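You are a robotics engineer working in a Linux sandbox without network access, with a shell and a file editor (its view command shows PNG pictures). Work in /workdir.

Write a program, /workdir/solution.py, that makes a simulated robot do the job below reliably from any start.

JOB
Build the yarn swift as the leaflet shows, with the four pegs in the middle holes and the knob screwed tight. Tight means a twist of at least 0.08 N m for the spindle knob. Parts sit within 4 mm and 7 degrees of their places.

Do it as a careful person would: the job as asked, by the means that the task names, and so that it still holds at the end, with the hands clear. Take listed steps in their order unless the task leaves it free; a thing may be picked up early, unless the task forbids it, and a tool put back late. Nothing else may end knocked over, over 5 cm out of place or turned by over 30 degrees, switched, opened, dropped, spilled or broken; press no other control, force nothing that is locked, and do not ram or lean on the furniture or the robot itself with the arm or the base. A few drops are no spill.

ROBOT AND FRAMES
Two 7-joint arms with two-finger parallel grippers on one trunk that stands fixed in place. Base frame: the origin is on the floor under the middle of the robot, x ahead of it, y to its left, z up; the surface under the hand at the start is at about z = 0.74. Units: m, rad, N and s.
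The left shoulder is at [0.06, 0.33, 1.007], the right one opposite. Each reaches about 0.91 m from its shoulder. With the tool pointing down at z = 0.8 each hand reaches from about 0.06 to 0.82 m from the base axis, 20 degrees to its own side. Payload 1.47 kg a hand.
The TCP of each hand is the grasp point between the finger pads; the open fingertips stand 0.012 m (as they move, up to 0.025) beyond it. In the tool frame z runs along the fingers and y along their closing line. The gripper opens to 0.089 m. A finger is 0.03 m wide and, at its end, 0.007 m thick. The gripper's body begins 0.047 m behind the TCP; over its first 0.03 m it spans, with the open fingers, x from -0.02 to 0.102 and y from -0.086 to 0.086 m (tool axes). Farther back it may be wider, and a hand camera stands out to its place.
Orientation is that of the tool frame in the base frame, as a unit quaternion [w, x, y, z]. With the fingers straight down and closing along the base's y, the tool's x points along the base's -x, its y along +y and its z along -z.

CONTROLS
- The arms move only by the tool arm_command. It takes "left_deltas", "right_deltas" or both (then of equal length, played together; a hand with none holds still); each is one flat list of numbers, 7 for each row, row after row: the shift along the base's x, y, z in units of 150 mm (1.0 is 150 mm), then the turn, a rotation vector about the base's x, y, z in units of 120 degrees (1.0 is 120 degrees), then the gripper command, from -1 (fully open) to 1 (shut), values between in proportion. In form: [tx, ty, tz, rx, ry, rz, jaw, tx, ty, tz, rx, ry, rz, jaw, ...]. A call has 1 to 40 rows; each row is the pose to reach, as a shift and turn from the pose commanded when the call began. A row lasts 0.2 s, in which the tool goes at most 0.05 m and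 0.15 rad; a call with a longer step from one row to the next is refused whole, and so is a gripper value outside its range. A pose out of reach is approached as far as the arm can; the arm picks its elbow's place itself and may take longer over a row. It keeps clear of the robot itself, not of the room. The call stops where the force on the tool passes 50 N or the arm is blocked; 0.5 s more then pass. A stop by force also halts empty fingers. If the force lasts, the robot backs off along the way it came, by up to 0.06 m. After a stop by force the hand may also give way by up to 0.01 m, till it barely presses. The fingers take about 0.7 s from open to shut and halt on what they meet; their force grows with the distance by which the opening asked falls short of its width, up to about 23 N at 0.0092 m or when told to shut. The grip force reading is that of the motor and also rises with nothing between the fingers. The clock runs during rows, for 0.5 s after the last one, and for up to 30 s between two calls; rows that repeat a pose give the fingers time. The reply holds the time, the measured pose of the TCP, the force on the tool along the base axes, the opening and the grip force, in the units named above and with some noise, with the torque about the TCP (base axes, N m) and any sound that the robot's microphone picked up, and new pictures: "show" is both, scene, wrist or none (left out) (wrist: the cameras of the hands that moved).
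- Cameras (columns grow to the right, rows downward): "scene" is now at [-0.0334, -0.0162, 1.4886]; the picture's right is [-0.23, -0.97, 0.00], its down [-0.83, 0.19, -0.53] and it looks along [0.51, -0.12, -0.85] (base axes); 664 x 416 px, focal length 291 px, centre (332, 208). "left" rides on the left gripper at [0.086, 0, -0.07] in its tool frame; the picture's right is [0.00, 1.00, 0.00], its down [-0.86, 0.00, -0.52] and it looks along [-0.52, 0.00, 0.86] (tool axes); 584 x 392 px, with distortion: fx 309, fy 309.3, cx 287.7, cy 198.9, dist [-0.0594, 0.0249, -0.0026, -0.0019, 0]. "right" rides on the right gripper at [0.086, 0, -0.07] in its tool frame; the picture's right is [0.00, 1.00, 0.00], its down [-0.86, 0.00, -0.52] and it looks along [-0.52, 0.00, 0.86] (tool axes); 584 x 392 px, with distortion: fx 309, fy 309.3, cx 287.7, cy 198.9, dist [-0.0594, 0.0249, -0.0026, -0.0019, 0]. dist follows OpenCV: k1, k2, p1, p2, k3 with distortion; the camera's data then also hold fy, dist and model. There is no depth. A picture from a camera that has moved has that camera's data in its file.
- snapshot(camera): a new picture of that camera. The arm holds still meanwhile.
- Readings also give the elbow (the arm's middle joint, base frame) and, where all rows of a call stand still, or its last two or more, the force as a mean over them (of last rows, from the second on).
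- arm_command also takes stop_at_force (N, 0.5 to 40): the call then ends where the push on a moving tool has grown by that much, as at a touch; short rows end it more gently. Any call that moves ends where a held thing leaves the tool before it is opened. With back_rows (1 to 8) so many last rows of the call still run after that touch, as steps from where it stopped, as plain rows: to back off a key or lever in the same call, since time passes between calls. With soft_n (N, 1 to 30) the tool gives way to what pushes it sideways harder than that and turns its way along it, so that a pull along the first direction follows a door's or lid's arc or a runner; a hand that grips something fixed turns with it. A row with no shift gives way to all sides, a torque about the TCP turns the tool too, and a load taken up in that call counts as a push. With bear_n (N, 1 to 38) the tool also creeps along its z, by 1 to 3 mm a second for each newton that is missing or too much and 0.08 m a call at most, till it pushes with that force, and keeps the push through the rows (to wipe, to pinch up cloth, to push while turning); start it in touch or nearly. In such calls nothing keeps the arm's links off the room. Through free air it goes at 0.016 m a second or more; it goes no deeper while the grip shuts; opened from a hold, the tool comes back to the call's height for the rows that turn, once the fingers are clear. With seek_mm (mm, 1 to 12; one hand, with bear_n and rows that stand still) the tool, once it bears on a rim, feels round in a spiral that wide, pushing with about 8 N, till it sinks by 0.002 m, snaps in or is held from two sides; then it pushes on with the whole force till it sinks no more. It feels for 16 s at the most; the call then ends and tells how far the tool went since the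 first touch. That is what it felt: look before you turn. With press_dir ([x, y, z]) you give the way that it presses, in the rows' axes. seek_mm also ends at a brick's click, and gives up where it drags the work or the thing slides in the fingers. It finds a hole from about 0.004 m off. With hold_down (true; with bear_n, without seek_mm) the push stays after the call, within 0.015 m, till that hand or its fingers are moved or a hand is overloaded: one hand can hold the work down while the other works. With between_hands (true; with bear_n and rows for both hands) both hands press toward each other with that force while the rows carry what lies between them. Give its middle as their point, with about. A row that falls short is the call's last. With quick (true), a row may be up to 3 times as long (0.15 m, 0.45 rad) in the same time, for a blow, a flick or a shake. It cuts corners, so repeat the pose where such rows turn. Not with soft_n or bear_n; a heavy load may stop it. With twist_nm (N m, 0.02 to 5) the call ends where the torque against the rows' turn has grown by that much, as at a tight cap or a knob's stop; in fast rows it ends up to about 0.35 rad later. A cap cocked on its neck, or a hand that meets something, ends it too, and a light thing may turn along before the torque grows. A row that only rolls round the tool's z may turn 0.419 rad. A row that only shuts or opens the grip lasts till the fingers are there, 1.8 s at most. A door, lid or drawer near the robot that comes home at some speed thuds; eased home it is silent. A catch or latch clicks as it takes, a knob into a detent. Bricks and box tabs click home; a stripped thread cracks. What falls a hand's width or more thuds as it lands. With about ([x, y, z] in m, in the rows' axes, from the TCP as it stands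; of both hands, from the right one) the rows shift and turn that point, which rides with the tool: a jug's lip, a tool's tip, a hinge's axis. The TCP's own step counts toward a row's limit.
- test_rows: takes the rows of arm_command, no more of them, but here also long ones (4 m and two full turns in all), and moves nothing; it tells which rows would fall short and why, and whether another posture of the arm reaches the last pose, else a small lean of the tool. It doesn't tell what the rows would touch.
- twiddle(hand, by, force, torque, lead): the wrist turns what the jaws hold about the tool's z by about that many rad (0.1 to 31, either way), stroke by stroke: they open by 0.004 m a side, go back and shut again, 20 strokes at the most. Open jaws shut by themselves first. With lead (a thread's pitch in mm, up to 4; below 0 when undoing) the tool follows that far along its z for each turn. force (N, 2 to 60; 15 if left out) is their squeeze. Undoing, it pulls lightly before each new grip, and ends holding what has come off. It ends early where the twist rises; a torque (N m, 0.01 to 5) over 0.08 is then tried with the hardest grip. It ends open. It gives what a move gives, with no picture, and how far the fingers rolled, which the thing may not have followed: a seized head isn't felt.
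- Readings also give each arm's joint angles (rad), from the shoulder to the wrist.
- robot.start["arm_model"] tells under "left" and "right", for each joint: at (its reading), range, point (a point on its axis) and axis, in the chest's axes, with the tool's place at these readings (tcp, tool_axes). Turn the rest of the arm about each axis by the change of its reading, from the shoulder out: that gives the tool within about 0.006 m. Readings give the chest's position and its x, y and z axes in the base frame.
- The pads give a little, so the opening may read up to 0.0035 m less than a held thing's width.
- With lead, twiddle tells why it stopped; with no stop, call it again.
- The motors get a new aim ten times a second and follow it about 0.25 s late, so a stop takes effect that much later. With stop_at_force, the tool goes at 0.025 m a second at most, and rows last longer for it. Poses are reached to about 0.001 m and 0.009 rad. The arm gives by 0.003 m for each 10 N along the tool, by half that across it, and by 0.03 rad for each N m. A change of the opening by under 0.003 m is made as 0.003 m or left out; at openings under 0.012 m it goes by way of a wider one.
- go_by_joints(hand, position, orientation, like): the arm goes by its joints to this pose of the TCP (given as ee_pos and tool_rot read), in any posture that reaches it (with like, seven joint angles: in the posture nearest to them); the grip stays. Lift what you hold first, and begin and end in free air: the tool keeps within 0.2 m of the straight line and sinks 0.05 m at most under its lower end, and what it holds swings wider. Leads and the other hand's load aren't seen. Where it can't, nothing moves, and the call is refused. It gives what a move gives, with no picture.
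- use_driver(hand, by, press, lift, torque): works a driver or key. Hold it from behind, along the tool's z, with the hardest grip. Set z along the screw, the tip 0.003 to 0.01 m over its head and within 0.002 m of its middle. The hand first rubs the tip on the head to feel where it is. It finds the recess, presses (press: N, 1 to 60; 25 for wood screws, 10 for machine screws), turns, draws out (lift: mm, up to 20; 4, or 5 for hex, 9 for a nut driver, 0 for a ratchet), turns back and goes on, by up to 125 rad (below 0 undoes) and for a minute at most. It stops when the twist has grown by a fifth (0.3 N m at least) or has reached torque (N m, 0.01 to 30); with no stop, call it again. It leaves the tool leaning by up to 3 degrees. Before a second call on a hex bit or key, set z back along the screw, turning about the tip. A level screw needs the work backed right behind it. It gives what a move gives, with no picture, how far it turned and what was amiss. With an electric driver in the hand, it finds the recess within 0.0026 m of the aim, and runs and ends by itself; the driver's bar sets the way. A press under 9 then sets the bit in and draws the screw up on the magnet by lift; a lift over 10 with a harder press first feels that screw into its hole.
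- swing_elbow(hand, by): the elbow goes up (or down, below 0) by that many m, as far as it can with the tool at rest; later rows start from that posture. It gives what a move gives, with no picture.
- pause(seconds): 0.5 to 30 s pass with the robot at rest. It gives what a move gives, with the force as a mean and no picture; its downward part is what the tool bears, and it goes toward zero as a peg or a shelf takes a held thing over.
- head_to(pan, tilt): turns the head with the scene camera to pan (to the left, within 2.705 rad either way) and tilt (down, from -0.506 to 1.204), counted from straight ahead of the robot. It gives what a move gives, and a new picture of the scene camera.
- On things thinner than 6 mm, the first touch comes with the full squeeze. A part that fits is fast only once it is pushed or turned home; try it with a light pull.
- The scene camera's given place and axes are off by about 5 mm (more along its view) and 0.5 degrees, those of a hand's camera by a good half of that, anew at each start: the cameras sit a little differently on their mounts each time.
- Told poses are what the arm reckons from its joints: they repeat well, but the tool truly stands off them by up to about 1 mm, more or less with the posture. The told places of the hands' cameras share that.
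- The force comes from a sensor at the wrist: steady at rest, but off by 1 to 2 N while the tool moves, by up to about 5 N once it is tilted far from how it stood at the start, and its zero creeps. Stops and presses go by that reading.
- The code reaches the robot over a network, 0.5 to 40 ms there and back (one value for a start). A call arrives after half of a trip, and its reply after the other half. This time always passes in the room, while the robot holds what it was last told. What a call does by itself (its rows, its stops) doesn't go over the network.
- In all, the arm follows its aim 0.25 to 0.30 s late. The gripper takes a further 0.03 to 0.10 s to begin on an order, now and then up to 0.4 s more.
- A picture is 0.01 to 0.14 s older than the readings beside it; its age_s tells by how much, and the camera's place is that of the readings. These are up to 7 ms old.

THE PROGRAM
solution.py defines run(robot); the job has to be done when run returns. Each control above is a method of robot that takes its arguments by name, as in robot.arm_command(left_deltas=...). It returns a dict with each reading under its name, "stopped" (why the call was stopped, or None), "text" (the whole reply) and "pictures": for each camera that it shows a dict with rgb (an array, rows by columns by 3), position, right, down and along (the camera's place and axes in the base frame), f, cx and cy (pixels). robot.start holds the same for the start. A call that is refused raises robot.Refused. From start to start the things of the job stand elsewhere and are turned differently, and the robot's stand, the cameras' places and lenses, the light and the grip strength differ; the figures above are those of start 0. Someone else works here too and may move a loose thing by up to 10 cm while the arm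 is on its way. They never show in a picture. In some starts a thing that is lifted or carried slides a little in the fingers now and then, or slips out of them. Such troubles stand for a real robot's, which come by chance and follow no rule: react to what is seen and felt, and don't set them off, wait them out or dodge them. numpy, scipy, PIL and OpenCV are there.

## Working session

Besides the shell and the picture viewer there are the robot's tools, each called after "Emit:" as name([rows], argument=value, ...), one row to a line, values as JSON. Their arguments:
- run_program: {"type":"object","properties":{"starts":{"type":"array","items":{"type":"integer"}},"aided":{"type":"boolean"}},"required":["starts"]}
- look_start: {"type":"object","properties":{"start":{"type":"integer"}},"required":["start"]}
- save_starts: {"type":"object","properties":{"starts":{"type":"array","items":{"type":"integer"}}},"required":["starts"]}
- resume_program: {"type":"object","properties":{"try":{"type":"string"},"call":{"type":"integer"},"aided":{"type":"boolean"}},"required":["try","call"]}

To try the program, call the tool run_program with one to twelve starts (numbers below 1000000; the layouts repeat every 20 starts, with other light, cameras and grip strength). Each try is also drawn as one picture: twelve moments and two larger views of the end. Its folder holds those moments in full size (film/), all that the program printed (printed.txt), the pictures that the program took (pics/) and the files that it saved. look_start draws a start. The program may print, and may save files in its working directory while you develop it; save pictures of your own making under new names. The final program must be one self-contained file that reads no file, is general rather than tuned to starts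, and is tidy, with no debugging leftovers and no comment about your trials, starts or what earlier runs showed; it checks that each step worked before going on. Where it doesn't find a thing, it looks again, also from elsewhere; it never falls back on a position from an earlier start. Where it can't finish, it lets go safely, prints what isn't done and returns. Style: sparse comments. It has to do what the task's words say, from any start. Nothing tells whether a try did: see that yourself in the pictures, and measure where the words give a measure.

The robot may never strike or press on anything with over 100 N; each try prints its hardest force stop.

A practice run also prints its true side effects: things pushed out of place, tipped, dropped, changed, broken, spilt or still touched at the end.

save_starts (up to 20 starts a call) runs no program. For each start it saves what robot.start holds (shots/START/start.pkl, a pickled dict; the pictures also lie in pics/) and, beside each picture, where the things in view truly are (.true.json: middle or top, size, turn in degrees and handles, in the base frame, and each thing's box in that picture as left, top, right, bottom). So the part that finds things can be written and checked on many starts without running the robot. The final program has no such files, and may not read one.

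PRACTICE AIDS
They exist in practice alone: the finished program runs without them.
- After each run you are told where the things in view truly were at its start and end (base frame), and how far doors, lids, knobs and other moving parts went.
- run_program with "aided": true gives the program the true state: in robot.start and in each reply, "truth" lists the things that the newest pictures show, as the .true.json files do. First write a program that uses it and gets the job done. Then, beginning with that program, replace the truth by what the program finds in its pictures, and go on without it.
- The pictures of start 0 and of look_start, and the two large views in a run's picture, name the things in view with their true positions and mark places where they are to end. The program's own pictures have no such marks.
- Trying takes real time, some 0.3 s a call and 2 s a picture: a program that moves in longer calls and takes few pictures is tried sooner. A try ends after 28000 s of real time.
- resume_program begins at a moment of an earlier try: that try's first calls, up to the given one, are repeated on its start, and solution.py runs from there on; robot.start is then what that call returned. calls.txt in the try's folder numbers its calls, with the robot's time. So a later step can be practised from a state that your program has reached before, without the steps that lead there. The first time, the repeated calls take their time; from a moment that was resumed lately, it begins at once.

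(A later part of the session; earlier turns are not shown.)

View /workdir/v/a.png

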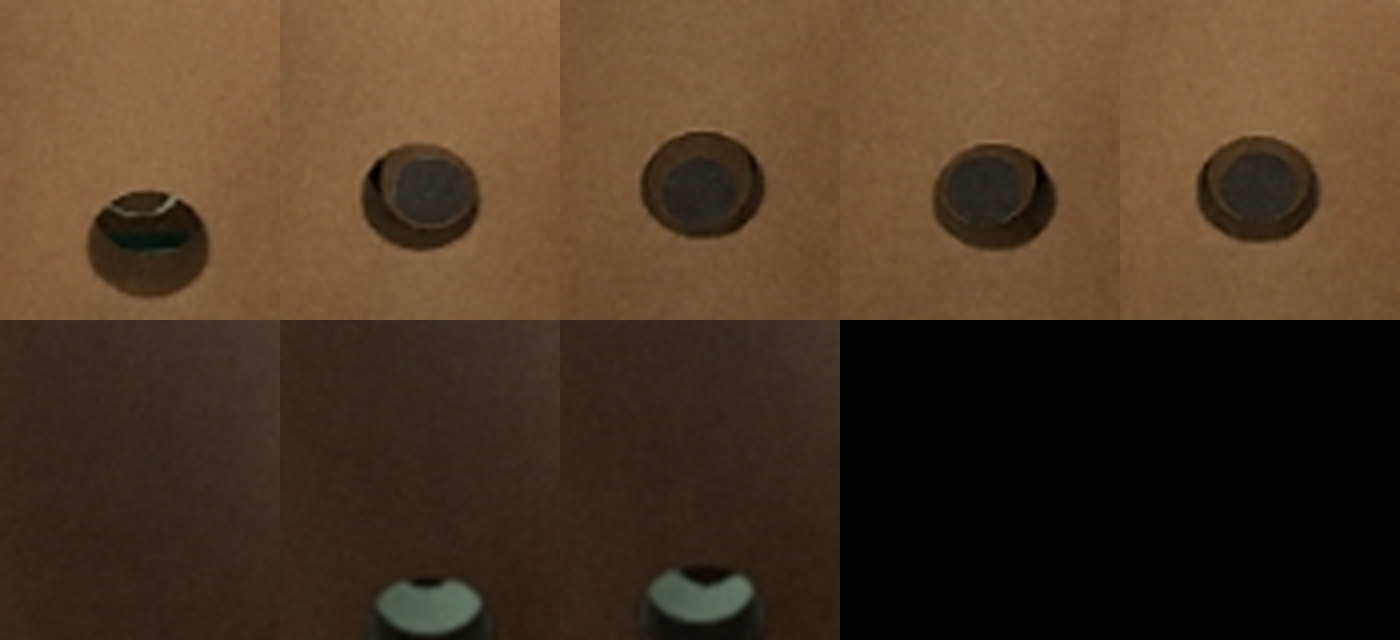

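```bash
cd /workdir && wc -l src/* && cat mk.sh ed.py && cat src/a_geom.py src/b_*.py
```

```text
   84 src/a_geom.py
  151 src/b_shapes.py
  165 src/c_fit.py
  104 src/d_find.py
  169 src/e_hand.py
   79 src/f_room.py
  267 src/g_scene.py
  220 src/h_plan.py
  500 src/i_job.py
 1739 total
cd /workdir; cat src/[a-z]_*.py > solution.py; [ "$1" = final ] || cat dbg.py $1 >> solution.py; python3 -m py_compile solution.py
import glob
def sub(old, new, count=1):
    files = [f for f in sorted(glob.glob('/workdir/src/[a-z]_*.py')) if old in open(f).read()]
    assert len(files) == 1 and open(files[0]).read().count(old) == count, (files, old)
    s = open(files[0]).read().replace(old, new); open(files[0], 'w').write(s)
def method(name, new):
    """Replaces a whole def (method or function) by name."""
    import re
    hits = []
    for f in sorted(glob.glob('/workdir/src/[a-z]_*.py')):
        s = open(f).read()
        for m in re.finditer(r'^( *)def %s\(.*?\n(?:(?:\1 +.*)?\n)*' % re.escape(name), s, re.M):
            hits.append((f, s, m))
    assert len(hits) == 1, (name, len(hits))
    f, s, m = hits[0]; old = m.group(0); tail = old[len(old.rstrip('\n')):]
    open(f, 'w').write(s[:m.start()] + (new.strip('\n') + tail if new.strip() else '') + s[m.end():])
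"""Builds the yarn swift: crossed feet, spacer ring, crossed arms, knob, and a peg in each middle hole."""
from collections import Counter, namedtuple
from contextlib import suppress
from itertools import combinations

import cv2
import numpy as np
from scipy.spatial.transform import Rotation

TABLE = 0.74
UP = np.array([0.0, 0.0, 1.0])
DOWN = np.diag([-1.0, 1.0, -1.0])


# ---------------------------------------------------------------- geometry

def turn(vector):
    return cv2.Rodrigues(np.asarray(vector, float))[0]


def turn_vector(matrix):
    return Rotation.from_matrix(matrix).as_rotvec()


def pose(place, rotation=None):
    T = np.eye(4)
    T[:3, 3] = place
    if rotation is not None:
        T[:3, :3] = rotation
    return T


def flat(x, y, z, yaw=0.0):
    return pose([x, y, z], turn(UP * yaw))


def downward(x, y, z, yaw):
    return pose([x, y, z], turn(UP * yaw) @ DOWN)


def inverse(T):
    return np.linalg.inv(T)


def apply(T, points):
    return np.asarray(points, float) @ T[:3, :3].T + T[:3, 3]


def shifted(T, shift):
    return pose(T[:3, 3] + shift, T[:3, :3])


def at_height(T, z):
    return shifted(T, UP * (z - T[2, 3]))


def on_table(T):
    return flat(*T[:2, 3], TABLE, yaw_of(T))


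def yaw_of(T):
    return np.arctan2(-T[0, 1], T[1, 1])


def lean_of(T):
    return np.arccos(np.clip(abs(T[2, 2]), 0, 1))


def wrap(angle, period=2 * np.pi):
    return (angle + period / 2) % period - period / 2


def unit(v):
    return v / np.maximum(np.linalg.norm(v, axis=-1, keepdims=True), 1e-12)


def apart(A, B):
    return np.linalg.norm(A[:2, 3] - B[:2, 3])


def cheapest(options):
    """The option whose first item, its cost, is least."""
    return min(options, key=lambda option: option[0])


# ---------------------------------------------------------------- shapes

CREASE, OUTLINE, HOLE = 0, 1, 2


class Shape:
    """Edges to look for in pictures, and solids that hide them. The origin is the middle of the underside."""

    def __init__(self):
        self.rows, self.boxes, self.drums, self.flanks = [], [], [], []

    def edge(self, point, along, face_a, face_b, depth_a=1.0, depth_b=1.0, kind=0):
        self.rows.append(np.r_[point, along, face_a, face_b, depth_a, depth_b, kind])

    def line(self, a, b, *faces):
        a, b = np.array(a, float), np.array(b, float)
        count = max(2, int(np.linalg.norm(b - a) / 0.004))
        for t in (np.arange(count) + 0.75) / (count + 0.5):
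            self.edge(a + (b - a) * t, unit(b - a), *faces)

    def circle(self, x, z, radius, face_a, face_b, kind):
        count = int(np.clip(radius * 3200, 16, 56))
        for angle in np.arange(count) * 2 * np.pi / count:
            out = np.array([np.cos(angle), np.sin(angle), 0])
            self.edge([x, 0, z] + out * radius, np.cross(UP, out),
                      out * face_a[0] + UP * face_a[1], out * face_b[0] + UP * face_b[1], kind=kind)

    def hole(self, x, z, radius, facing=1):
        self.circle(x, z, radius, (0, facing), (0, facing), HOLE)
        return self

    def turned(self, profile):
        """A round body from its (radius, z) profile, bottom to top."""
        profile = np.array(profile, float)
        steps = unit(np.diff(profile, axis=0))
        normals = [(0, -1)] + [(s[1], -s[0]) for s in steps] + [(0, 1)]
        for i, (radius, z) in enumerate(profile):
            self.circle(0, z, radius, normals[i], normals[i + 1], OUTLINE)
        for (r0, z0), (r1, z1) in zip(profile, profile[1:]):
            self.drums.append((z0, z1, min(r0, r1)))
            if z1 - z0 > 0.005:
                self.flanks.append((r0, z0, r1, z1))
        return self

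    def block(self, x0, x1, width, z0, z1):
        self.boxes.append((np.array([x0, -width / 2, z0]), np.array([x1, width / 2, z1])))

    def edges(self, eye):
        """Points, tangents and kinds of the edges that face a camera at eye."""
        rows = np.array(self.rows)
        sight = eye - rows[:, :3]
        square = (sight ** 2).sum(1)
        seen = [(sight * rows[:, 6 + 3 * i:9 + 3 * i]).sum(1) * rows[:, 12 + i] / square for i in (0, 1)]
        thin = [(s > -0.001) & (s < 0.011) for s in seen]
        outline = (seen[0] > 0) != (seen[1] > 0)
        keep = (np.maximum(*seen) > 0) & (outline | (rows[:, 14] != OUTLINE))
        keep &= (rows[:, 14] != CREASE) | ~(thin[0] | thin[1])
        points, tangents = [rows[keep, :3]], [rows[keep, 3:6]]
        kinds = [np.where(outline, OUTLINE, rows[:, 14])[keep]]
        reach, bearing = np.hypot(*eye[:2]), np.arctan2(eye[1], eye[0])
        for r0, z0, r1, z1 in self.flanks:
            cosine = (r0 + (r1 - r0) * (eye[2] - z0) / (z1 - z0)) / max(reach, 1e-6)
            if abs(cosine) < 0.95:
                count = max(3, int((z1 - z0) / 0.002))
                t = ((np.arange(count) + 0.5) / count)[:, None]
                for angle in (bearing - np.arccos(cosine), bearing + np.arccos(cosine)):
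                    out = np.array([np.cos(angle), np.sin(angle), 0])
                    a, b = out * r0 + UP * z0, out * r1 + UP * z1
                    points.append(a + (b - a) * t)
                    tangents.append(np.tile(unit(b - a), (count, 1)))
                    kinds.append(np.full(count, OUTLINE))
        return np.vstack(points), np.vstack(tangents), np.concatenate(kinds)

    def hulls(self):
        """The corners of each convex solid."""
        ring = np.array([[np.cos(a), np.sin(a), 0] for a in np.arange(12) * np.pi / 6])
        hulls = [np.array(np.meshgrid(*zip(low, high))).reshape(3, -1).T for low, high in self.boxes]
        return hulls + [np.vstack([ring * r + UP * z0, ring * r + UP * z1]) for z0, z1, r in self.drums]

    def hides(self, points, eye, grow):
        """Which points lie behind the solids, grown by a margin."""
        ray = eye - points
        ray = np.where(np.abs(ray) < 1e-9, 1e-9, ray)
        hidden = np.zeros(len(points), bool)
        for low, high in self.boxes:
            a, b = (low - grow - points) / ray, (high + grow - points) / ray
            hidden |= np.maximum(np.minimum(a, b).max(1), 0) < np.minimum(np.maximum(a, b).min(1), 1)
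        for z0, z1, radius in self.drums:
            a, b = (z0 - grow - points[:, 2]) / ray[:, 2], (z1 + grow - points[:, 2]) / ray[:, 2]
            first, last = np.maximum(np.minimum(a, b), 0), np.minimum(np.maximum(a, b), 1)
            t = np.clip(-(points[:, :2] * ray[:, :2]).sum(1) / (ray[:, :2] ** 2).sum(1), first, last)
            near = np.linalg.norm(points[:, :2] + ray[:, :2] * t[:, None], axis=1)
            hidden |= (first < last) & (near < radius + grow)
        return hidden


def plank(length, width, height, notch=0.0, notch_up=True, holes=(), bore=0.0):
    """A bar with a half-lap notch in its middle."""
    shape = Shape()
    X, Y, Z = np.eye(3)
    l, w, n, half = length / 2, width / 2, notch / 2, height / 2
    cut, whole, way = (height, 0.0, Z) if notch_up else (0.0, height, -Z)
    for s in (-1, 1):
        shape.block(*sorted((s * n, s * l)), width, 0, height)
        shape.line([-l, s * w, whole], [l, s * w, whole], -way, s * Y, width, height)
        for z, face in ((cut, way), (whole, -way)):
            shape.line([s * l, -w, z], [s * l, w, z], face, s * X, length, height)
        for t in (-1, 1):
            shape.line([s * n, t * w, cut], [s * l, t * w, cut], way, t * Y, width, height)
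            shape.line([s * l, t * w, 0], [s * l, t * w, height], s * X, t * Y, width, length)
        if notch:
            shape.line([s * n, -w, cut], [s * n, w, cut], way, -s * X, length, half)
            shape.line([-n, s * w, half], [n, s * w, half], way, s * Y, width, half)
    shape.block(-n - 0.001, n + 0.001, width, *sorted((whole, half)))
    for x, radius in holes:
        shape.hole(x, height, radius)
    if bore:
        shape.hole(0, half if notch_up else height, bore)
    return shape


FOOT, ARM = (0.22, 0.036, 0.018), (0.32, 0.030, 0.016)
RING_HEIGHT, KNOB_HEIGHT, PEG_LENGTH, TENON, SPINDLE = 0.020, 0.022, 0.090, 0.015, 0.0648
HOLDER, HOLDER_PITCH, MIDDLE_HOLE, THREAD = (0.096, 0.096, 0.022), 0.056, 0.11, 0.009
ARM_HOLES = [(s * x, 0.00475) for x in (0.08, MIDDLE_HOLE, 0.14) for s in (-1, 1)]
SHAPES = {
    'spindle foot': plank(*FOOT, notch=0.0392).hole(0, SPINDLE, 0.003),
    'cross foot': plank(*FOOT, notch=0.0392, notch_up=False, bore=0.00455),
    'ring': Shape().turned([(0.0213, 0), (0.023, 0.0018), (0.023, 0.0182), (0.0213, RING_HEIGHT)]).hole(0, 0.0195, 0.0047),
    'lower arm': plank(*ARM, notch=0.0326, holes=ARM_HOLES, bore=0.0045),
    'upper arm': plank(*ARM, notch=0.0326, notch_up=False, holes=ARM_HOLES, bore=0.0045),
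    'knob': Shape().turned([(0.009, 0), (0.015, 0.005), (0.015, 0.018), (0.011, KNOB_HEIGHT)]),
    'holder': plank(*HOLDER),
    'peg': Shape().turned([(0.0034, 0), (0.0043, 0.0015), (0.0043, TENON - 1e-5), (0.0079, TENON),
                           (0.0068, 0.085), (0.0045, PEG_LENGTH)]),
}
SHAPES['spindle foot'].drums.append((0.009, SPINDLE, 0.004))
# length of a round part, and how it lies on its side: the height of its axis at the bottom end, and its slope
ROUND = {'ring': (RING_HEIGHT, 0.023, 0.0), 'knob': (KNOB_HEIGHT, 0.015, 0.0), 'peg': (PEG_LENGTH, 0.0081, 0.016)}


def on_side(name, spot):
    """The pose of a round part that lies along the x axis of a spot."""
    length, height, slope = ROUND[name]
    return spot @ pose([-length / 2, 0, height], turn([0, np.pi / 2 + slope, 0]))


def upturned(name, spot):
    return spot @ pose([0, 0, ROUND[name][0]], DOWN)
```

```bash
cd /workdir && cat src/c_*.py src/d_*.py
```

```text
# ---------------------------------------------------------------- cameras and edge fitting

class Body:
    def __init__(self, shape, T, name=''):
        self.shape, self.T, self.name = shape, T, name

    @property
    def middle(self):
        return apply(self.T, UP * (ROUND[self.name][0] / 2 if self.name in ROUND else 0.01))

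    @property
    def upright(self):
        return self.T[2, 2] > 0.85 or self.name not in ROUND


def part(name, T):
    return Body(SHAPES[name], T, name)


def carry(bodies, motion):
    for body in bodies:
        body.T = motion @ body.T


class Mount:
    """How a camera truly sits, against its told place."""
    SPREAD = [0.003] * 3 + [0.006] * 3

    def __init__(self):
        self.T, self.sure = np.eye(4), False


class View:
    """A picture with its camera; fingers hide part of it."""

    def __init__(self, picture, mount, fingers=()):
        self.rgb = np.asarray(picture['rgb'])
        u, _, v = np.linalg.svd(np.array([picture['right'], picture['down'], picture['along']], float).T)
        self.told, self.mount, self.fingers = pose(picture['position'], u @ v), mount, list(fingers)
        self.focal = np.array([picture['f'], picture.get('fy', picture['f'])], float)
        self.centre = np.array([picture['cx'], picture['cy']], float)
        self.dist = np.array(picture.get('dist', np.zeros(5)), float)
        self.size = np.array(self.rgb.shape[1::-1])
        self.smooth = cv2.GaussianBlur(self.rgb.astype(np.float32), (0, 0), 0.7)
        self.tones = self.smooth @ np.float32([[0.33, 1.4, -0.5], [0.33, -1.4, -0.5], [0.33, 0, 1.0]])

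    @property
    def T(self):
        return self.told @ self.mount.T

    def project(self, points):
        local = apply(inverse(self.T), points)
        depth = np.maximum(local[..., 2], 1e-3)
        x, y = local[..., 0] / depth, local[..., 1] / depth
        k1, k2, p1, p2, k3 = self.dist
        r = np.minimum(x * x + y * y, 2.0)
        radial = 1 + r * (k1 + r * (k2 + r * k3))
        bent = np.stack([x * radial + 2 * p1 * x * y + p2 * (r + 2 * np.minimum(x * x, 2)),
                         y * radial + 2 * p2 * x * y + p1 * (r + 2 * np.minimum(y * y, 2))], -1)
        return np.clip(bent * self.focal + self.centre, -2e4, 2e4)

    def inside(self, pixels, margin=0):
        return ((pixels >= margin) & (pixels <= self.size - 1 - margin)).all(-1)

    def silhouettes(self, bodies, grow=0):
        mask = np.zeros(self.rgb.shape[:2], np.uint8)
        for body in bodies:
            for hull in body.shape.hulls():
                cv2.fillConvexPoly(mask, cv2.convexHull(np.int32(self.project(apply(body.T, hull)).round())), 1)
        return cv2.dilate(mask, np.ones((2 * grow + 1, 2 * grow + 1), np.uint8)) > 0

    def edges(self, body, others):
        """The body's visible edge points, with their pixels and picture normals."""
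        eye = self.T[:3, 3]
        points, tangents, kinds = body.shape.edges(apply(inverse(body.T), eye))
        points, tangents = apply(body.T, points), tangents @ body.T[:3, :3].T
        pixels = self.project(points)
        along = self.project(points + tangents * 1e-4) - pixels
        keep = self.inside(pixels, 5)
        for other in {body, *others, *self.fingers}:
            back, test = inverse(other.T), keep & (kinds != HOLE) if other is body else keep
            grow = -0.0003 if other is body else 0.0005
            keep[test] = ~other.shape.hides(apply(back, points[test]), apply(back, eye), grow)
        along = unit(along[keep])
        return points[keep], pixels[keep], np.stack([-along[:, 1], along[:, 0]], 1)

    def search(self, pixels, normals, reach):
        """Offset along each normal to the picture's edge, and that edge's contrast."""
        steps = np.arange(-reach - 1.5, reach + 1.6, 0.5)
        along = normals[:, ::-1] * [1, -1]
        profile = 0
        for side in (-1.0, 0.0, 1.0):
            grid = np.float32((pixels + along * side)[:, None] + normals[:, None] * steps[:, None])
            profile = profile + cv2.remap(self.tones, grid, None, cv2.INTER_CUBIC, borderMode=cv2.BORDER_REPLICATE) / 3
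        slope = np.linalg.norm(profile[:, 4:] - profile[:, :-4], axis=2)
        left, middle, right, steps = slope[:, :-2], slope[:, 1:-1], slope[:, 2:], steps[3:-3]
        merit = np.where((middle >= left) & (middle > right), middle, 0) / (1 + (steps / reach) ** 2)
        i, best = np.arange(len(pixels)), merit.argmax(1)
        left, middle, right = left[i, best], middle[i, best], right[i, best]
        offset = steps[best] + 0.25 * np.clip((right - left) / np.maximum(2 * middle - left - right, 1e-6), -1, 1)
        return offset, np.where(merit[i, best] > 0, middle, 0)

    def measure(self, body, others, reach):
        """Per edge point: its place, how its pixel moves with it, offset to the picture's edge, weight."""
        points, pixels, normals = self.edges(body, others)
        if len(points) == 0:
            return np.zeros((0, 3)), np.zeros((0, 3)), np.zeros(0), np.zeros(0)
        offset, contrast = self.search(pixels, normals, reach)
        slope = np.stack([((self.project(points + e * 1e-5) - pixels) * normals).sum(1) / 1e-5 for e in np.eye(3)], 1)
        return points, slope, offset, np.clip((contrast - 5) / 25, 0, 1)


class Group:
    """Bodies that move as one; spread tells how far they may shift along and turn about the frame's axes."""

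    def __init__(self, bodies, spread, frame=None):
        self.bodies, self.spread = list(bodies), np.array(spread, float)
        self.anchor = inverse(bodies[0].T) @ (pose(bodies[0].T[:3, 3]) if frame is None else frame)

    @property
    def frame(self):
        return self.bodies[0].T @ self.anchor


def leverage(frame, points, slope):
    return np.hstack([slope @ frame[:3, :3], np.cross(points - frame[:3, 3], slope) @ frame[:3, :3]])


def fit(views, groups, others=(), reaches=(6, 4, 2.5, 2, 2), with_mount=False):
    """Moves the groups, and the camera's mount if asked, till the edges lie on those of the pictures."""
    bodies = list(dict.fromkeys(body for group in groups for body in group.bodies))
    spread = np.concatenate([group.spread for group in groups] + [Mount.SPREAD if with_mount else np.zeros(6)])
    moved = np.zeros(len(spread))
    for reach in reaches:
        rows, offsets, weights = [], [], []
        for view in views:
            for body in bodies:
                points, slope, offset, weight = view.measure(body, [*bodies, *others], reach)
                columns = [leverage(group.frame, points, slope) * (body in group.bodies) for group in groups]
                rows.append(np.hstack(columns + [-leverage(view.T, points, slope)]) * spread)
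                offsets.append(offset)
                weights.append(weight)
        J, offset, weight = np.vstack(rows), np.concatenate(offsets), np.concatenate(weights)
        step = np.zeros(len(spread))
        for scale in np.geomspace(reach, max(0.5, reach / 5), 6):
            w = weight / (1 + ((offset - J @ step) / scale) ** 2) ** 2
            step = np.linalg.solve(J.T @ (J * w[:, None]) + np.eye(len(spread)), J.T @ (w * offset) - moved)
        moved += step
        changes = [pose(d[:3], turn(d[3:])) for d in (step * spread).reshape(-1, 6)]
        for group, change in zip(groups, changes):
            carry(group.bodies, group.frame @ change @ inverse(group.frame))
        views[0].mount.T = views[0].mount.T @ changes[-1]


def agreement(view, bodies, others=()):
    """The share of edge points that lie on edges of the picture, in the level direction that is borne out worst."""
    measured = [view.measure(body, [*bodies, *others], 2.5) for body in bodies]
    slope, offset, weight = (np.concatenate([m[i] for m in measured]) for i in (1, 2, 3))
    found = (np.abs(offset) < np.maximum(1.2, 0.0007 * np.linalg.norm(slope, axis=1))) & (weight > 0.04)
    level = unit(slope[:, :2])
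    headings = yaw_of(bodies[0].T) + np.array([0, np.pi / 2])
    shares = (level @ np.array([np.cos(headings), np.sin(headings)])) ** 2
    return float((found @ shares / (shares.sum(0) + 1.5)).min())


# ---------------------------------------------------------------- finding things by colour and outline

CELL = 0.0025
GRID_X, GRID_Y = np.meshgrid(np.arange(0.05, 1.05, CELL), np.arange(-0.85, 0.75, CELL), indexing='ij')
CORNER = np.array([GRID_X[0, 0], GRID_Y[0, 0]])
# colour, length, width (0 for a disc) and the height at which the outline is sought
LOOKS = {
    'spindle foot': ('dark', 0.22, 0.036, 0.010), 'cross foot': ('dark', 0.22, 0.036, 0.010),
    'lower arm': ('light', 0.32, 0.030, 0.009), 'upper arm': ('light', 0.32, 0.030, 0.009),
    'ring': ('teal', 0.046, 0, 0.010), 'knob': ('pink', 0.030, 0, 0.011),
    'holder': ('holder', 0.096, 0.096, 0.014), 'peg': ('dark', 0.086, 0.014, 0.008),
}


def cell_of(points):
    index = np.int32(((np.asarray(points)[..., :2] - CORNER) / CELL).round())
    return np.clip(index[..., 0], 0, GRID_X.shape[0] - 1), np.clip(index[..., 1], 0, GRID_X.shape[1] - 1)


def ramp(value, zero, one):
    return np.clip((value - zero) / (one - zero), 0, 1)


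def colours(view):
    """How much each pixel looks like each material, judged against the table's green."""
    if not hasattr(view, 'colours'):
        log = np.log(view.smooth + 8)
        red, blue, light = log[..., 0] - log[..., 1], log[..., 2] - log[..., 1], log.mean(2)
        green = (red < -0.02) & (red > -0.3) & (blue < -0.04) & (blue > -0.4) & (light > 3.9)
        if green.mean() > 0.01:
            red, blue = red - np.median(red[green]), blue - np.median(blue[green])
        glare = ramp(view.smooth[..., 1], 235, 252)
        table = ramp(np.hypot(red, blue), 0.13, 0.07) * (light > 3.3)
        small = [cv2.resize(np.float32(a), None, fx=0.125, fy=0.125, interpolation=cv2.INTER_AREA) for a in (table * light, table)]
        total, count = (cv2.GaussianBlur(a, (0, 0), 5) + 1e-3 * a.mean() + 1e-9 for a in small)
        light = light - cv2.resize(total / count, tuple(view.size))
        wood = ramp(red, 0.14, 0.26) * ramp(blue, 0.14, 0.06)
        pale = ramp(light - 1.2 * (blue + 0.17), -0.5, -0.15)
        view.colours = {'table': table, 'glare': glare, 'light': wood * pale, 'dark': wood * (1 - pale),
                        'holder': wood * (0.6 + 0.4 * pale) * ramp(blue, -0.03, -0.10),
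                        'teal': ramp(red, -0.15, -0.32), 'pink': ramp(red, 0.2, 0.35) * ramp(blue, 0.10, 0.2)}
    return view.colours


def from_above(view, images, z, window=np.s_[:, :]):
    """Picture-sized images, laid onto the level plane at z."""
    x, y = GRID_X[window], GRID_Y[window]
    pixels = np.float32(view.project(np.dstack([x, y, np.full(x.shape, z)])))
    return [cv2.remap(np.float32(image), pixels, None, cv2.INTER_LINEAR) for image in images]


def stencil(length, width, yaw):
    """Weights for the inside of an outline and for a band round it."""
    half = int((np.hypot(length, width) / 2 + 0.03) / CELL)
    x, y = np.mgrid[-half:half + 1, -half:half + 1] * CELL
    along = np.abs(x * np.cos(yaw) + y * np.sin(yaw)) - length / 2
    out = np.maximum(along, np.abs(y * np.cos(yaw) - x * np.sin(yaw)) - width / 2) if width else np.hypot(x, y) - length / 2
    weight = 1 + 2.0 * (along > -0.02) * (length > 2 * width > 0)
    inner, band = ramp(out, 0.002, -0.004) * weight, ramp(out, 0.002, 0.008) * (out < 0.018) * weight
    return np.float32(inner / inner.sum()), np.float32(band / band.sum())


def candidates(view, name, known=(), near=None, radius=0.18, z=TABLE, count=3):
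    """Likely (score, pose) of a part lying at height z, best first; known bodies are left out of the picture."""
    colour, length, width, height = LOOKS[name]
    window = np.s_[:, :]
    if near is not None:
        span = radius + length / 2 + 0.03
        (i0, i1), (j0, j1) = cell_of([near[:2] - span, near[:2] + span])
        window = np.s_[i0:i1 + 1, j0:j1 + 1]
    seen = ~view.silhouettes([*known, *view.fingers], 1)
    own, table = colours(view)[colour], colours(view)['table']
    inner, outer = from_above(view, [seen * (1.5 * own - 0.5), seen * (0.3 + 0.7 * table - 1.3 * own)], z + height, window)
    yaws = np.arange(0, np.pi / 2 if length == width else np.pi, 0.05 if length > 0.1 else 0.08) if width else [0.0]
    best, best_yaw = np.full(inner.shape, -9.0), np.zeros(inner.shape)
    for yaw in yaws:
        fill, band = (cv2.filter2D(image, -1, kernel, borderType=cv2.BORDER_CONSTANT)
                      for image, kernel in zip((inner, outer), stencil(length, width, yaw)))
        score = np.minimum(fill, (fill + band) / 2)
        best_yaw[score > best] = yaw
        best = np.maximum(best, score)
    x, y, found = GRID_X[window], GRID_Y[window], []
    if near is not None:
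        best[np.hypot(x - near[0], y - near[1]) > radius] = -9
    for _ in range(count):
        at = np.unravel_index(best.argmax(), best.shape)
        if best[at] < 0.3:
            break
        T = flat(x[at], y[at], z, best_yaw[at])
        found.append((float(best[at]), T))
        local = apply(inverse(T), np.dstack([x, y, 0 * x]))
        best[(np.abs(local[..., 0]) < length * 0.7) & (np.abs(local[..., 1]) < (width or length) * 0.8)] = -9
    return found


def notch_shows(view, body):
    """How sharply the brightness changes along a bar's top, round the ends of its notch."""
    height = body.shape.boxes[0][1][2]
    x, y = np.meshgrid(np.arange(-0.036, 0.0361, 0.001), np.linspace(-0.010, 0.010, 9))
    pixels = np.float32(view.project(apply(body.T, np.dstack([x, y, np.full(x.shape, height)]))))
    light = np.log(cv2.remap(view.tones[..., 0].copy(), pixels, None, cv2.INTER_LINEAR) + 8).mean(0)
    return float(np.abs(light[4:] - light[:-4])[np.abs(x[0, 2:-2]) > 0.012].mean())
```

```bash
cd /workdir && cat src/e_*.py src/f_*.py
```

```text
# ---------------------------------------------------------------- arms

def finger_reach(opening):
    """How far the fingertips stand beyond the TCP."""
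    return 0.025 - 0.013 * (opening / 0.089) ** 3


def fingers_at(opening):
    """The solids of the fingers, as they hide things from the hand's camera."""
    shape, half, tip = Shape(), opening / 2, finger_reach(opening)
    for s in (-1, 1):
        for x, inner, outer, z0, z1 in ((0.0165, 0.0, 0.008, tip - 0.045, tip),
                                        (0.0105, 0.0, 0.014, tip - 0.060, tip - 0.007),
                                        (0.0190, 0.002, 0.040, tip - 0.085, tip - 0.044)):
            y0, y1 = sorted((s * (half + inner), s * (half + outer)))
            shape.boxes.append((np.array([-x, y0, z0]), np.array([x, y1, z1])))
    return shape


def gripper_points(opening):
    """Points on the outside of the gripper, its camera and the wrist, in the tool frame."""
    half, tip = opening / 2, finger_reach(opening)
    side = [(half, tip), (half + 0.007, tip), (half + 0.013, tip - 0.008), (half + 0.014, -0.01),
            (half + 0.026, -0.025), (0.05 + half * 0.4, -0.035), (0.068 + half * 0.4, -0.047)]
    points = [(x, s * y, z) for y, z in side for s in (-1, 1) for x in (-0.015, -0.005, 0.005, 0.015)]
    points += [(x, y, -0.047) for x in np.arange(-0.02, 0.021, 0.01) for y in np.arange(-0.04, 0.041, 0.01)]
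    points += [(x, y, -0.047) for x in np.linspace(0.03, 0.102, 8) for y in (-0.02, -0.007, 0.007, 0.02)]
    points += [(0.108, y, z) for y in (-0.02, 0.02) for z in (-0.07, -0.1)]
    points += [(r * np.cos(a), r * np.sin(a), z) for r, z in ((0.04, -0.077), (0.052, -0.11), (0.06, -0.16), (0.07, -0.22))
               for a in np.arange(20) * np.pi / 10]
    return np.array(points)


class Hand:
    def __init__(self, robot, side):
        self.robot, self.side = robot, side
        self.sign = 1 if side == 'left' else -1
        self.model = {key: np.array(value) for key, value in robot.start['arm_model'][side].items()}
        self.chest = pose(robot.start['chest position'], np.array(robot.start['chest axes']).T)
        self.shoulder = apply(self.chest, self.model['point'][0])
        self.rest = downward(0.30, self.sign * 0.48, 1.03, np.pi)
        self.mount, self.view = Mount(), None
        # the held part, its pose in the tool frame, and its pose before the camera when it was last known to sit fast
        self.held = self.hold = self.taken = None
        self.missed = []
        self.note(robot.start)
        self.jaw = float(np.clip(1 - 2 * self.opening / 0.0888, -1, 1))

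    def note(self, reply):
        self.reply = reply
        w, x, y, z = reply[self.side + '_tool_rot']
        self.T = pose(reply[self.side + '_ee_pos'], Rotation.from_quat([x, y, z, w]).as_matrix())
        self.joints = np.array(reply[self.side + '_joint angles'])
        self.opening = reply[self.side + '_opening']
        self.force = np.array(reply.get(self.side + '_mean force', reply[self.side + '_contact_force']))
        if self.held:
            self.held.T = self.T @ self.hold
        return reply

    def forward(self, joints):
        """The tool's pose and its Jacobian at these joint angles."""
        T, axes, points = self.chest, [], []
        for angle, axis, point in zip(joints - self.model['at'], self.model['axis'], self.model['point']):
            axes.append(T[:3, :3] @ axis)
            points.append(apply(T, point))
            T = T @ pose(point, turn(axis * angle)) @ pose(-point)
        T = T @ pose(self.model['tcp'], self.model['tool_axes'].T)
        return T, np.hstack([np.cross(axes, T[:3, 3] - points), axes]).T

    def bearing(self, T):
        return np.arctan2(T[1, 3] - self.shoulder[1], T[0, 3] - self.shoulder[0])

    def wrist(self, T):
        """The last joint's turn, about the vertical, with the elbow up."""
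        return wrap(yaw_of(T) - self.bearing(T) - np.pi)

    def slack(self, T):
        """How far a pose lies inside the arm's reach, in m; below 0 it is out of reach."""
        flange = T[:3, 3] - 0.247 * T[:3, 2] - self.shoulder
        out = np.hypot(*flange[:2])
        span = np.hypot(out - 0.076 * abs(T[2, 2]), flange[2] - 0.076 * (T[:2, 2] @ flange[:2]) / out)
        wrist, across = 2.8 - 0.8 * lean_of(T) - abs(self.wrist(T)), 1.35 + self.sign * np.arctan2(flange[1], flange[0])
        missed = [np.linalg.norm((T - M)[:3] * [0.1, 0.1, 0.1, 1]) - 0.04 for M in self.missed]
        outward = T[:2, 2] @ flange[:2] / out
        return min(0.648 - span, out - 0.17, 0.2 * wrist, 0.4 * across, 0.2 * (0.5 - outward), *missed)

    def posture(self, T):
        """Joint angles for a pose with the elbow up, or None."""
        joints = np.array([-self.sign * self.bearing(T), 0, 0, 2.0, 0, 1.1, self.sign * self.wrist(T)])
        for _ in range(40):
            now, J = self.forward(joints)
            miss = np.r_[T[:3, 3] - now[:3, 3], turn_vector(T[:3, :3] @ now[:3, :3].T)]
            if np.abs(miss).max() < 3e-4:
                low, high = self.model['range'].T
                return joints if ((joints > low + 0.05) & (joints < high - 0.05)).all() else None
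            J[:, 2] = 0
            joints = joints + np.clip(J.T @ np.linalg.solve(J @ J.T + 1e-4 * np.eye(6), miss), -0.4, 0.4)
        return None

    def line(self, start, end, step):
        """Poses from start to end, turning the way that keeps the wrist off its stop."""
        swing = wrap(self.bearing(end) - self.bearing(start)) + self.wrist(end) - self.wrist(start)
        lean = turn_vector(start[:3, :3].T @ turn(-UP * swing) @ end[:3, :3])
        shift = end[:3, 3] - start[:3, 3]
        count = int(max(np.linalg.norm(shift) / step, (abs(swing) + np.linalg.norm(lean)) / 0.14)) + 1
        return [pose(start[:3, 3] + shift * t, turn(UP * swing * t) @ start[:3, :3] @ turn(lean * t))
                for t in np.arange(1, count + 1) / count]

    def play(self, shifts, turns, **options):
        """One call; tells whether it was stopped."""
        rows = np.c_[np.array(shifts) / 0.15, np.array(turns) / np.radians(120), np.full(len(turns), self.jaw)]
        return bool(self.note(self.robot.arm_command(**{self.side + '_deltas': rows.ravel().tolist()}, **options))['stopped'])

    def follow(self, poses, **options):
        while poses:
            count = 1
            while count < min(len(poses), 40) and np.trace(poses[count][:3, :3] @ self.T[:3, :3].T) > -0.9:
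                count += 1
            if self.play([T[:3, 3] - self.T[:3, 3] for T in poses[:count]],
                         [turn_vector(T[:3, :3] @ self.T[:3, :3].T) for T in poses[:count]], **options):
                return True
            poses = poses[count:]
        return False

    def roll(self, angle, step=0.145, **options):
        """Turns the tool on the spot, clockwise as seen from above."""
        count = int(np.ceil(angle / step - 1e-6))
        return self.play(np.zeros((count, 3)), np.outer(np.arange(1, count + 1) * angle / count, -UP), **options)

    def move(self, *targets, step=0.04, rest=1, **options):
        poses = [self.T]
        for target in targets:
            poses += self.line(poses[-1], target, step)
        return self.follow(poses[1:] + poses[-1:] * rest, **options)

    def circle(self, centre):
        """Spirals out and in with a light push, so that a load that rests on a rim finds its way in."""
        self.follow([shifted(centre, turn(UP * 8 * np.pi * t)[:, 0] * 0.0014 * np.sin(np.pi * t) - UP * (0.0005 + 0.0015 * t))
                     for t in np.arange(1, 37) / 36], stop_at_force=8)

    def grip(self, opening):
        self.jaw = float(np.clip(1 - 2 * opening / 0.089, -1, 1))
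        self.move(rest=2)

    def twist(self):
        """The torque on the resting tool about the vertical."""
        return np.mean([self.note(self.robot.pause(seconds=0.5))[self.side + '_ft_torque'][2] for _ in range(3)])

    def twisted(self):
        return max(abs(self.joints[2]), abs(self.joints[4])) > 0.6

    def look(self):
        picture = self.robot.snapshot(camera=self.side)['pictures'][self.side]
        self.view = View(picture, self.mount, [Body(fingers_at(self.opening), self.T)])
        return self.view

    def straighten(self, T):
        """Goes to a pose in free air, in the posture with the elbow up."""
        joints = self.posture(T)
        if joints is None:
            return
        x, y, z, w = Rotation.from_matrix(T[:3, :3]).as_quat().tolist()
        try:
            self.note(self.robot.go_by_joints(hand=self.side, position=T[:3, 3].tolist(), orientation=[w, x, y, z],
                                              like=joints.tolist()))
        except self.robot.Refused:
            self.note(self.robot.swing_elbow(hand=self.side, by=0.3))


# ---------------------------------------------------------------- free space

def distance_map(mask):
    return cv2.distanceTransform(np.uint8(~mask), cv2.DIST_L2, 5) * CELL


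def underside(body):
    """Points on a part's outside, in its own frame, for keeping it clear of things."""
    if body.shape.boxes:
        _, length, width, _ = LOOKS[body.name]
        return np.array([(x, y, 0) for x in np.linspace(-length / 2, length / 2, 29) for y in (-width / 2, 0, width / 2)])
    return np.vstack(body.shape.hulls() + [np.outer(np.linspace(0, body.shape.drums[-1][1], 8), UP)])


class Room:
    """The table's top, the leaning leaflets and the other things on it, as the head camera shows them."""
    CLUTTER_HEIGHT, LEAFLET_SLOPE = 0.04, np.radians(58)

    def __init__(self, view, known):
        shown = colours(view)
        green, glare, parts = (a > 0.5 for a in from_above(
            view, [shown['table'], shown['glare'], view.silhouettes(known, 3)], TABLE))
        opened = cv2.morphologyEx(np.uint8(green | parts), cv2.MORPH_OPEN, np.ones((5, 5), np.uint8))
        _, labels, stats, _ = cv2.connectedComponentsWithStats(opened)
        main = (labels == 1 + stats[1:, cv2.CC_STAT_AREA].argmax()) & green
        corners = cv2.boxPoints(cv2.minAreaRect(cv2.findNonZero(np.uint8(main))))
        top = cv2.fillConvexPoly(np.zeros(green.shape, np.uint8), np.int32(corners.round()), 1) > 0
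        self.to_edge = distance_map(~top)
        other = (self.to_edge > 0.012) & ~green & ~parts
        large = cv2.morphologyEx(np.uint8(other), cv2.MORPH_OPEN, np.ones((17, 41), np.uint8))
        _, labels = cv2.connectedComponents(large)
        rear = GRID_X[top].max() - 0.05
        leaflets = np.isin(labels, labels[(large > 0) & (GRID_X > rear)])
        front = np.where(leaflets, GRID_X, rear + 0.15).min(0)
        self.leaflet_front = cv2.erode(front[None], np.ones((1, 21), np.uint8))[0]
        clutter = np.uint8(other & ~glare & (GRID_X < self.leaflet_front))
        solid = cv2.morphologyEx(clutter, cv2.MORPH_OPEN, np.ones((3, 3), np.uint8))
        self.to_clutter = distance_map(np.where(distance_map(parts) < 0.02, solid, clutter) > 0)

    def tour(self):
        """Places from which hand cameras see the whole table."""
        x = GRID_X[self.to_edge > 0].min()
        return [np.array([x + ahead, y, TABLE]) for y, ahead in ((0.3, 0.1), (0.3, 0.28), (0.05, 0.28), (0.05, 0.1),
                                                                  (-0.2, 0.1), (-0.2, 0.3), (-0.42, 0.3), (-0.42, 0.1))]

    def gap_map(self, bodies, height=0.0):
        """A map of the distance from the nearest thing that reaches up to a height."""
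        mask = np.zeros(GRID_X.shape, np.uint8)
        for hull in (apply(body.T, hull) for body in bodies for hull in body.shape.hulls()):
            if hull[:, 2].max() > TABLE + height:
                cv2.fillConvexPoly(mask, cv2.convexHull(np.stack(cell_of(hull)[::-1], 1)), 1)
        return np.minimum(distance_map(mask > 0), self.gaps(np.dstack([GRID_X, GRID_Y, np.full(mask.shape, TABLE + height)]), []))

    def gaps(self, points, bodies):
        """Each point's distance from the nearest thing; all things count as reaching down to the table."""
        i, j = cell_of(points)
        height = points[..., 2] - TABLE
        gap = np.hypot(self.to_clutter[i, j], np.maximum(height - self.CLUTTER_HEIGHT, 0))
        slope = self.LEAFLET_SLOPE
        leaflet = (self.leaflet_front[j] - points[..., 0]) * np.sin(slope) + height * np.cos(slope)
        gap = np.minimum(gap, np.maximum(leaflet, height - 0.27))
        for body in bodies:
            local = apply(inverse(body.T), points)
            if body.T[2, 2] < 0.9:
                hull = np.vstack(body.shape.hulls())
                low, high = hull.min(0), hull.max(0)
                out = np.maximum(np.maximum(low - local, local - high), 0)
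                gap = np.minimum(gap, np.linalg.norm(out, axis=-1))
                continue
            for low, high in body.shape.boxes:
                out = np.maximum(local - high, [1, 1, 0] * (low - local) - UP)
                gap = np.minimum(gap, np.linalg.norm(np.maximum(out, 0), axis=-1) + np.minimum(out.max(-1), 0))
            if body.shape.drums:
                out = np.hypot(local[..., 0], local[..., 1]) - max(r for _, _, r in body.shape.drums)
                over = local[..., 2] - body.shape.drums[-1][1]
                gap = np.minimum(gap, np.hypot(np.maximum(out, 0), np.maximum(over, 0)) + np.minimum(np.maximum(out, over), 0))
        return gap
```

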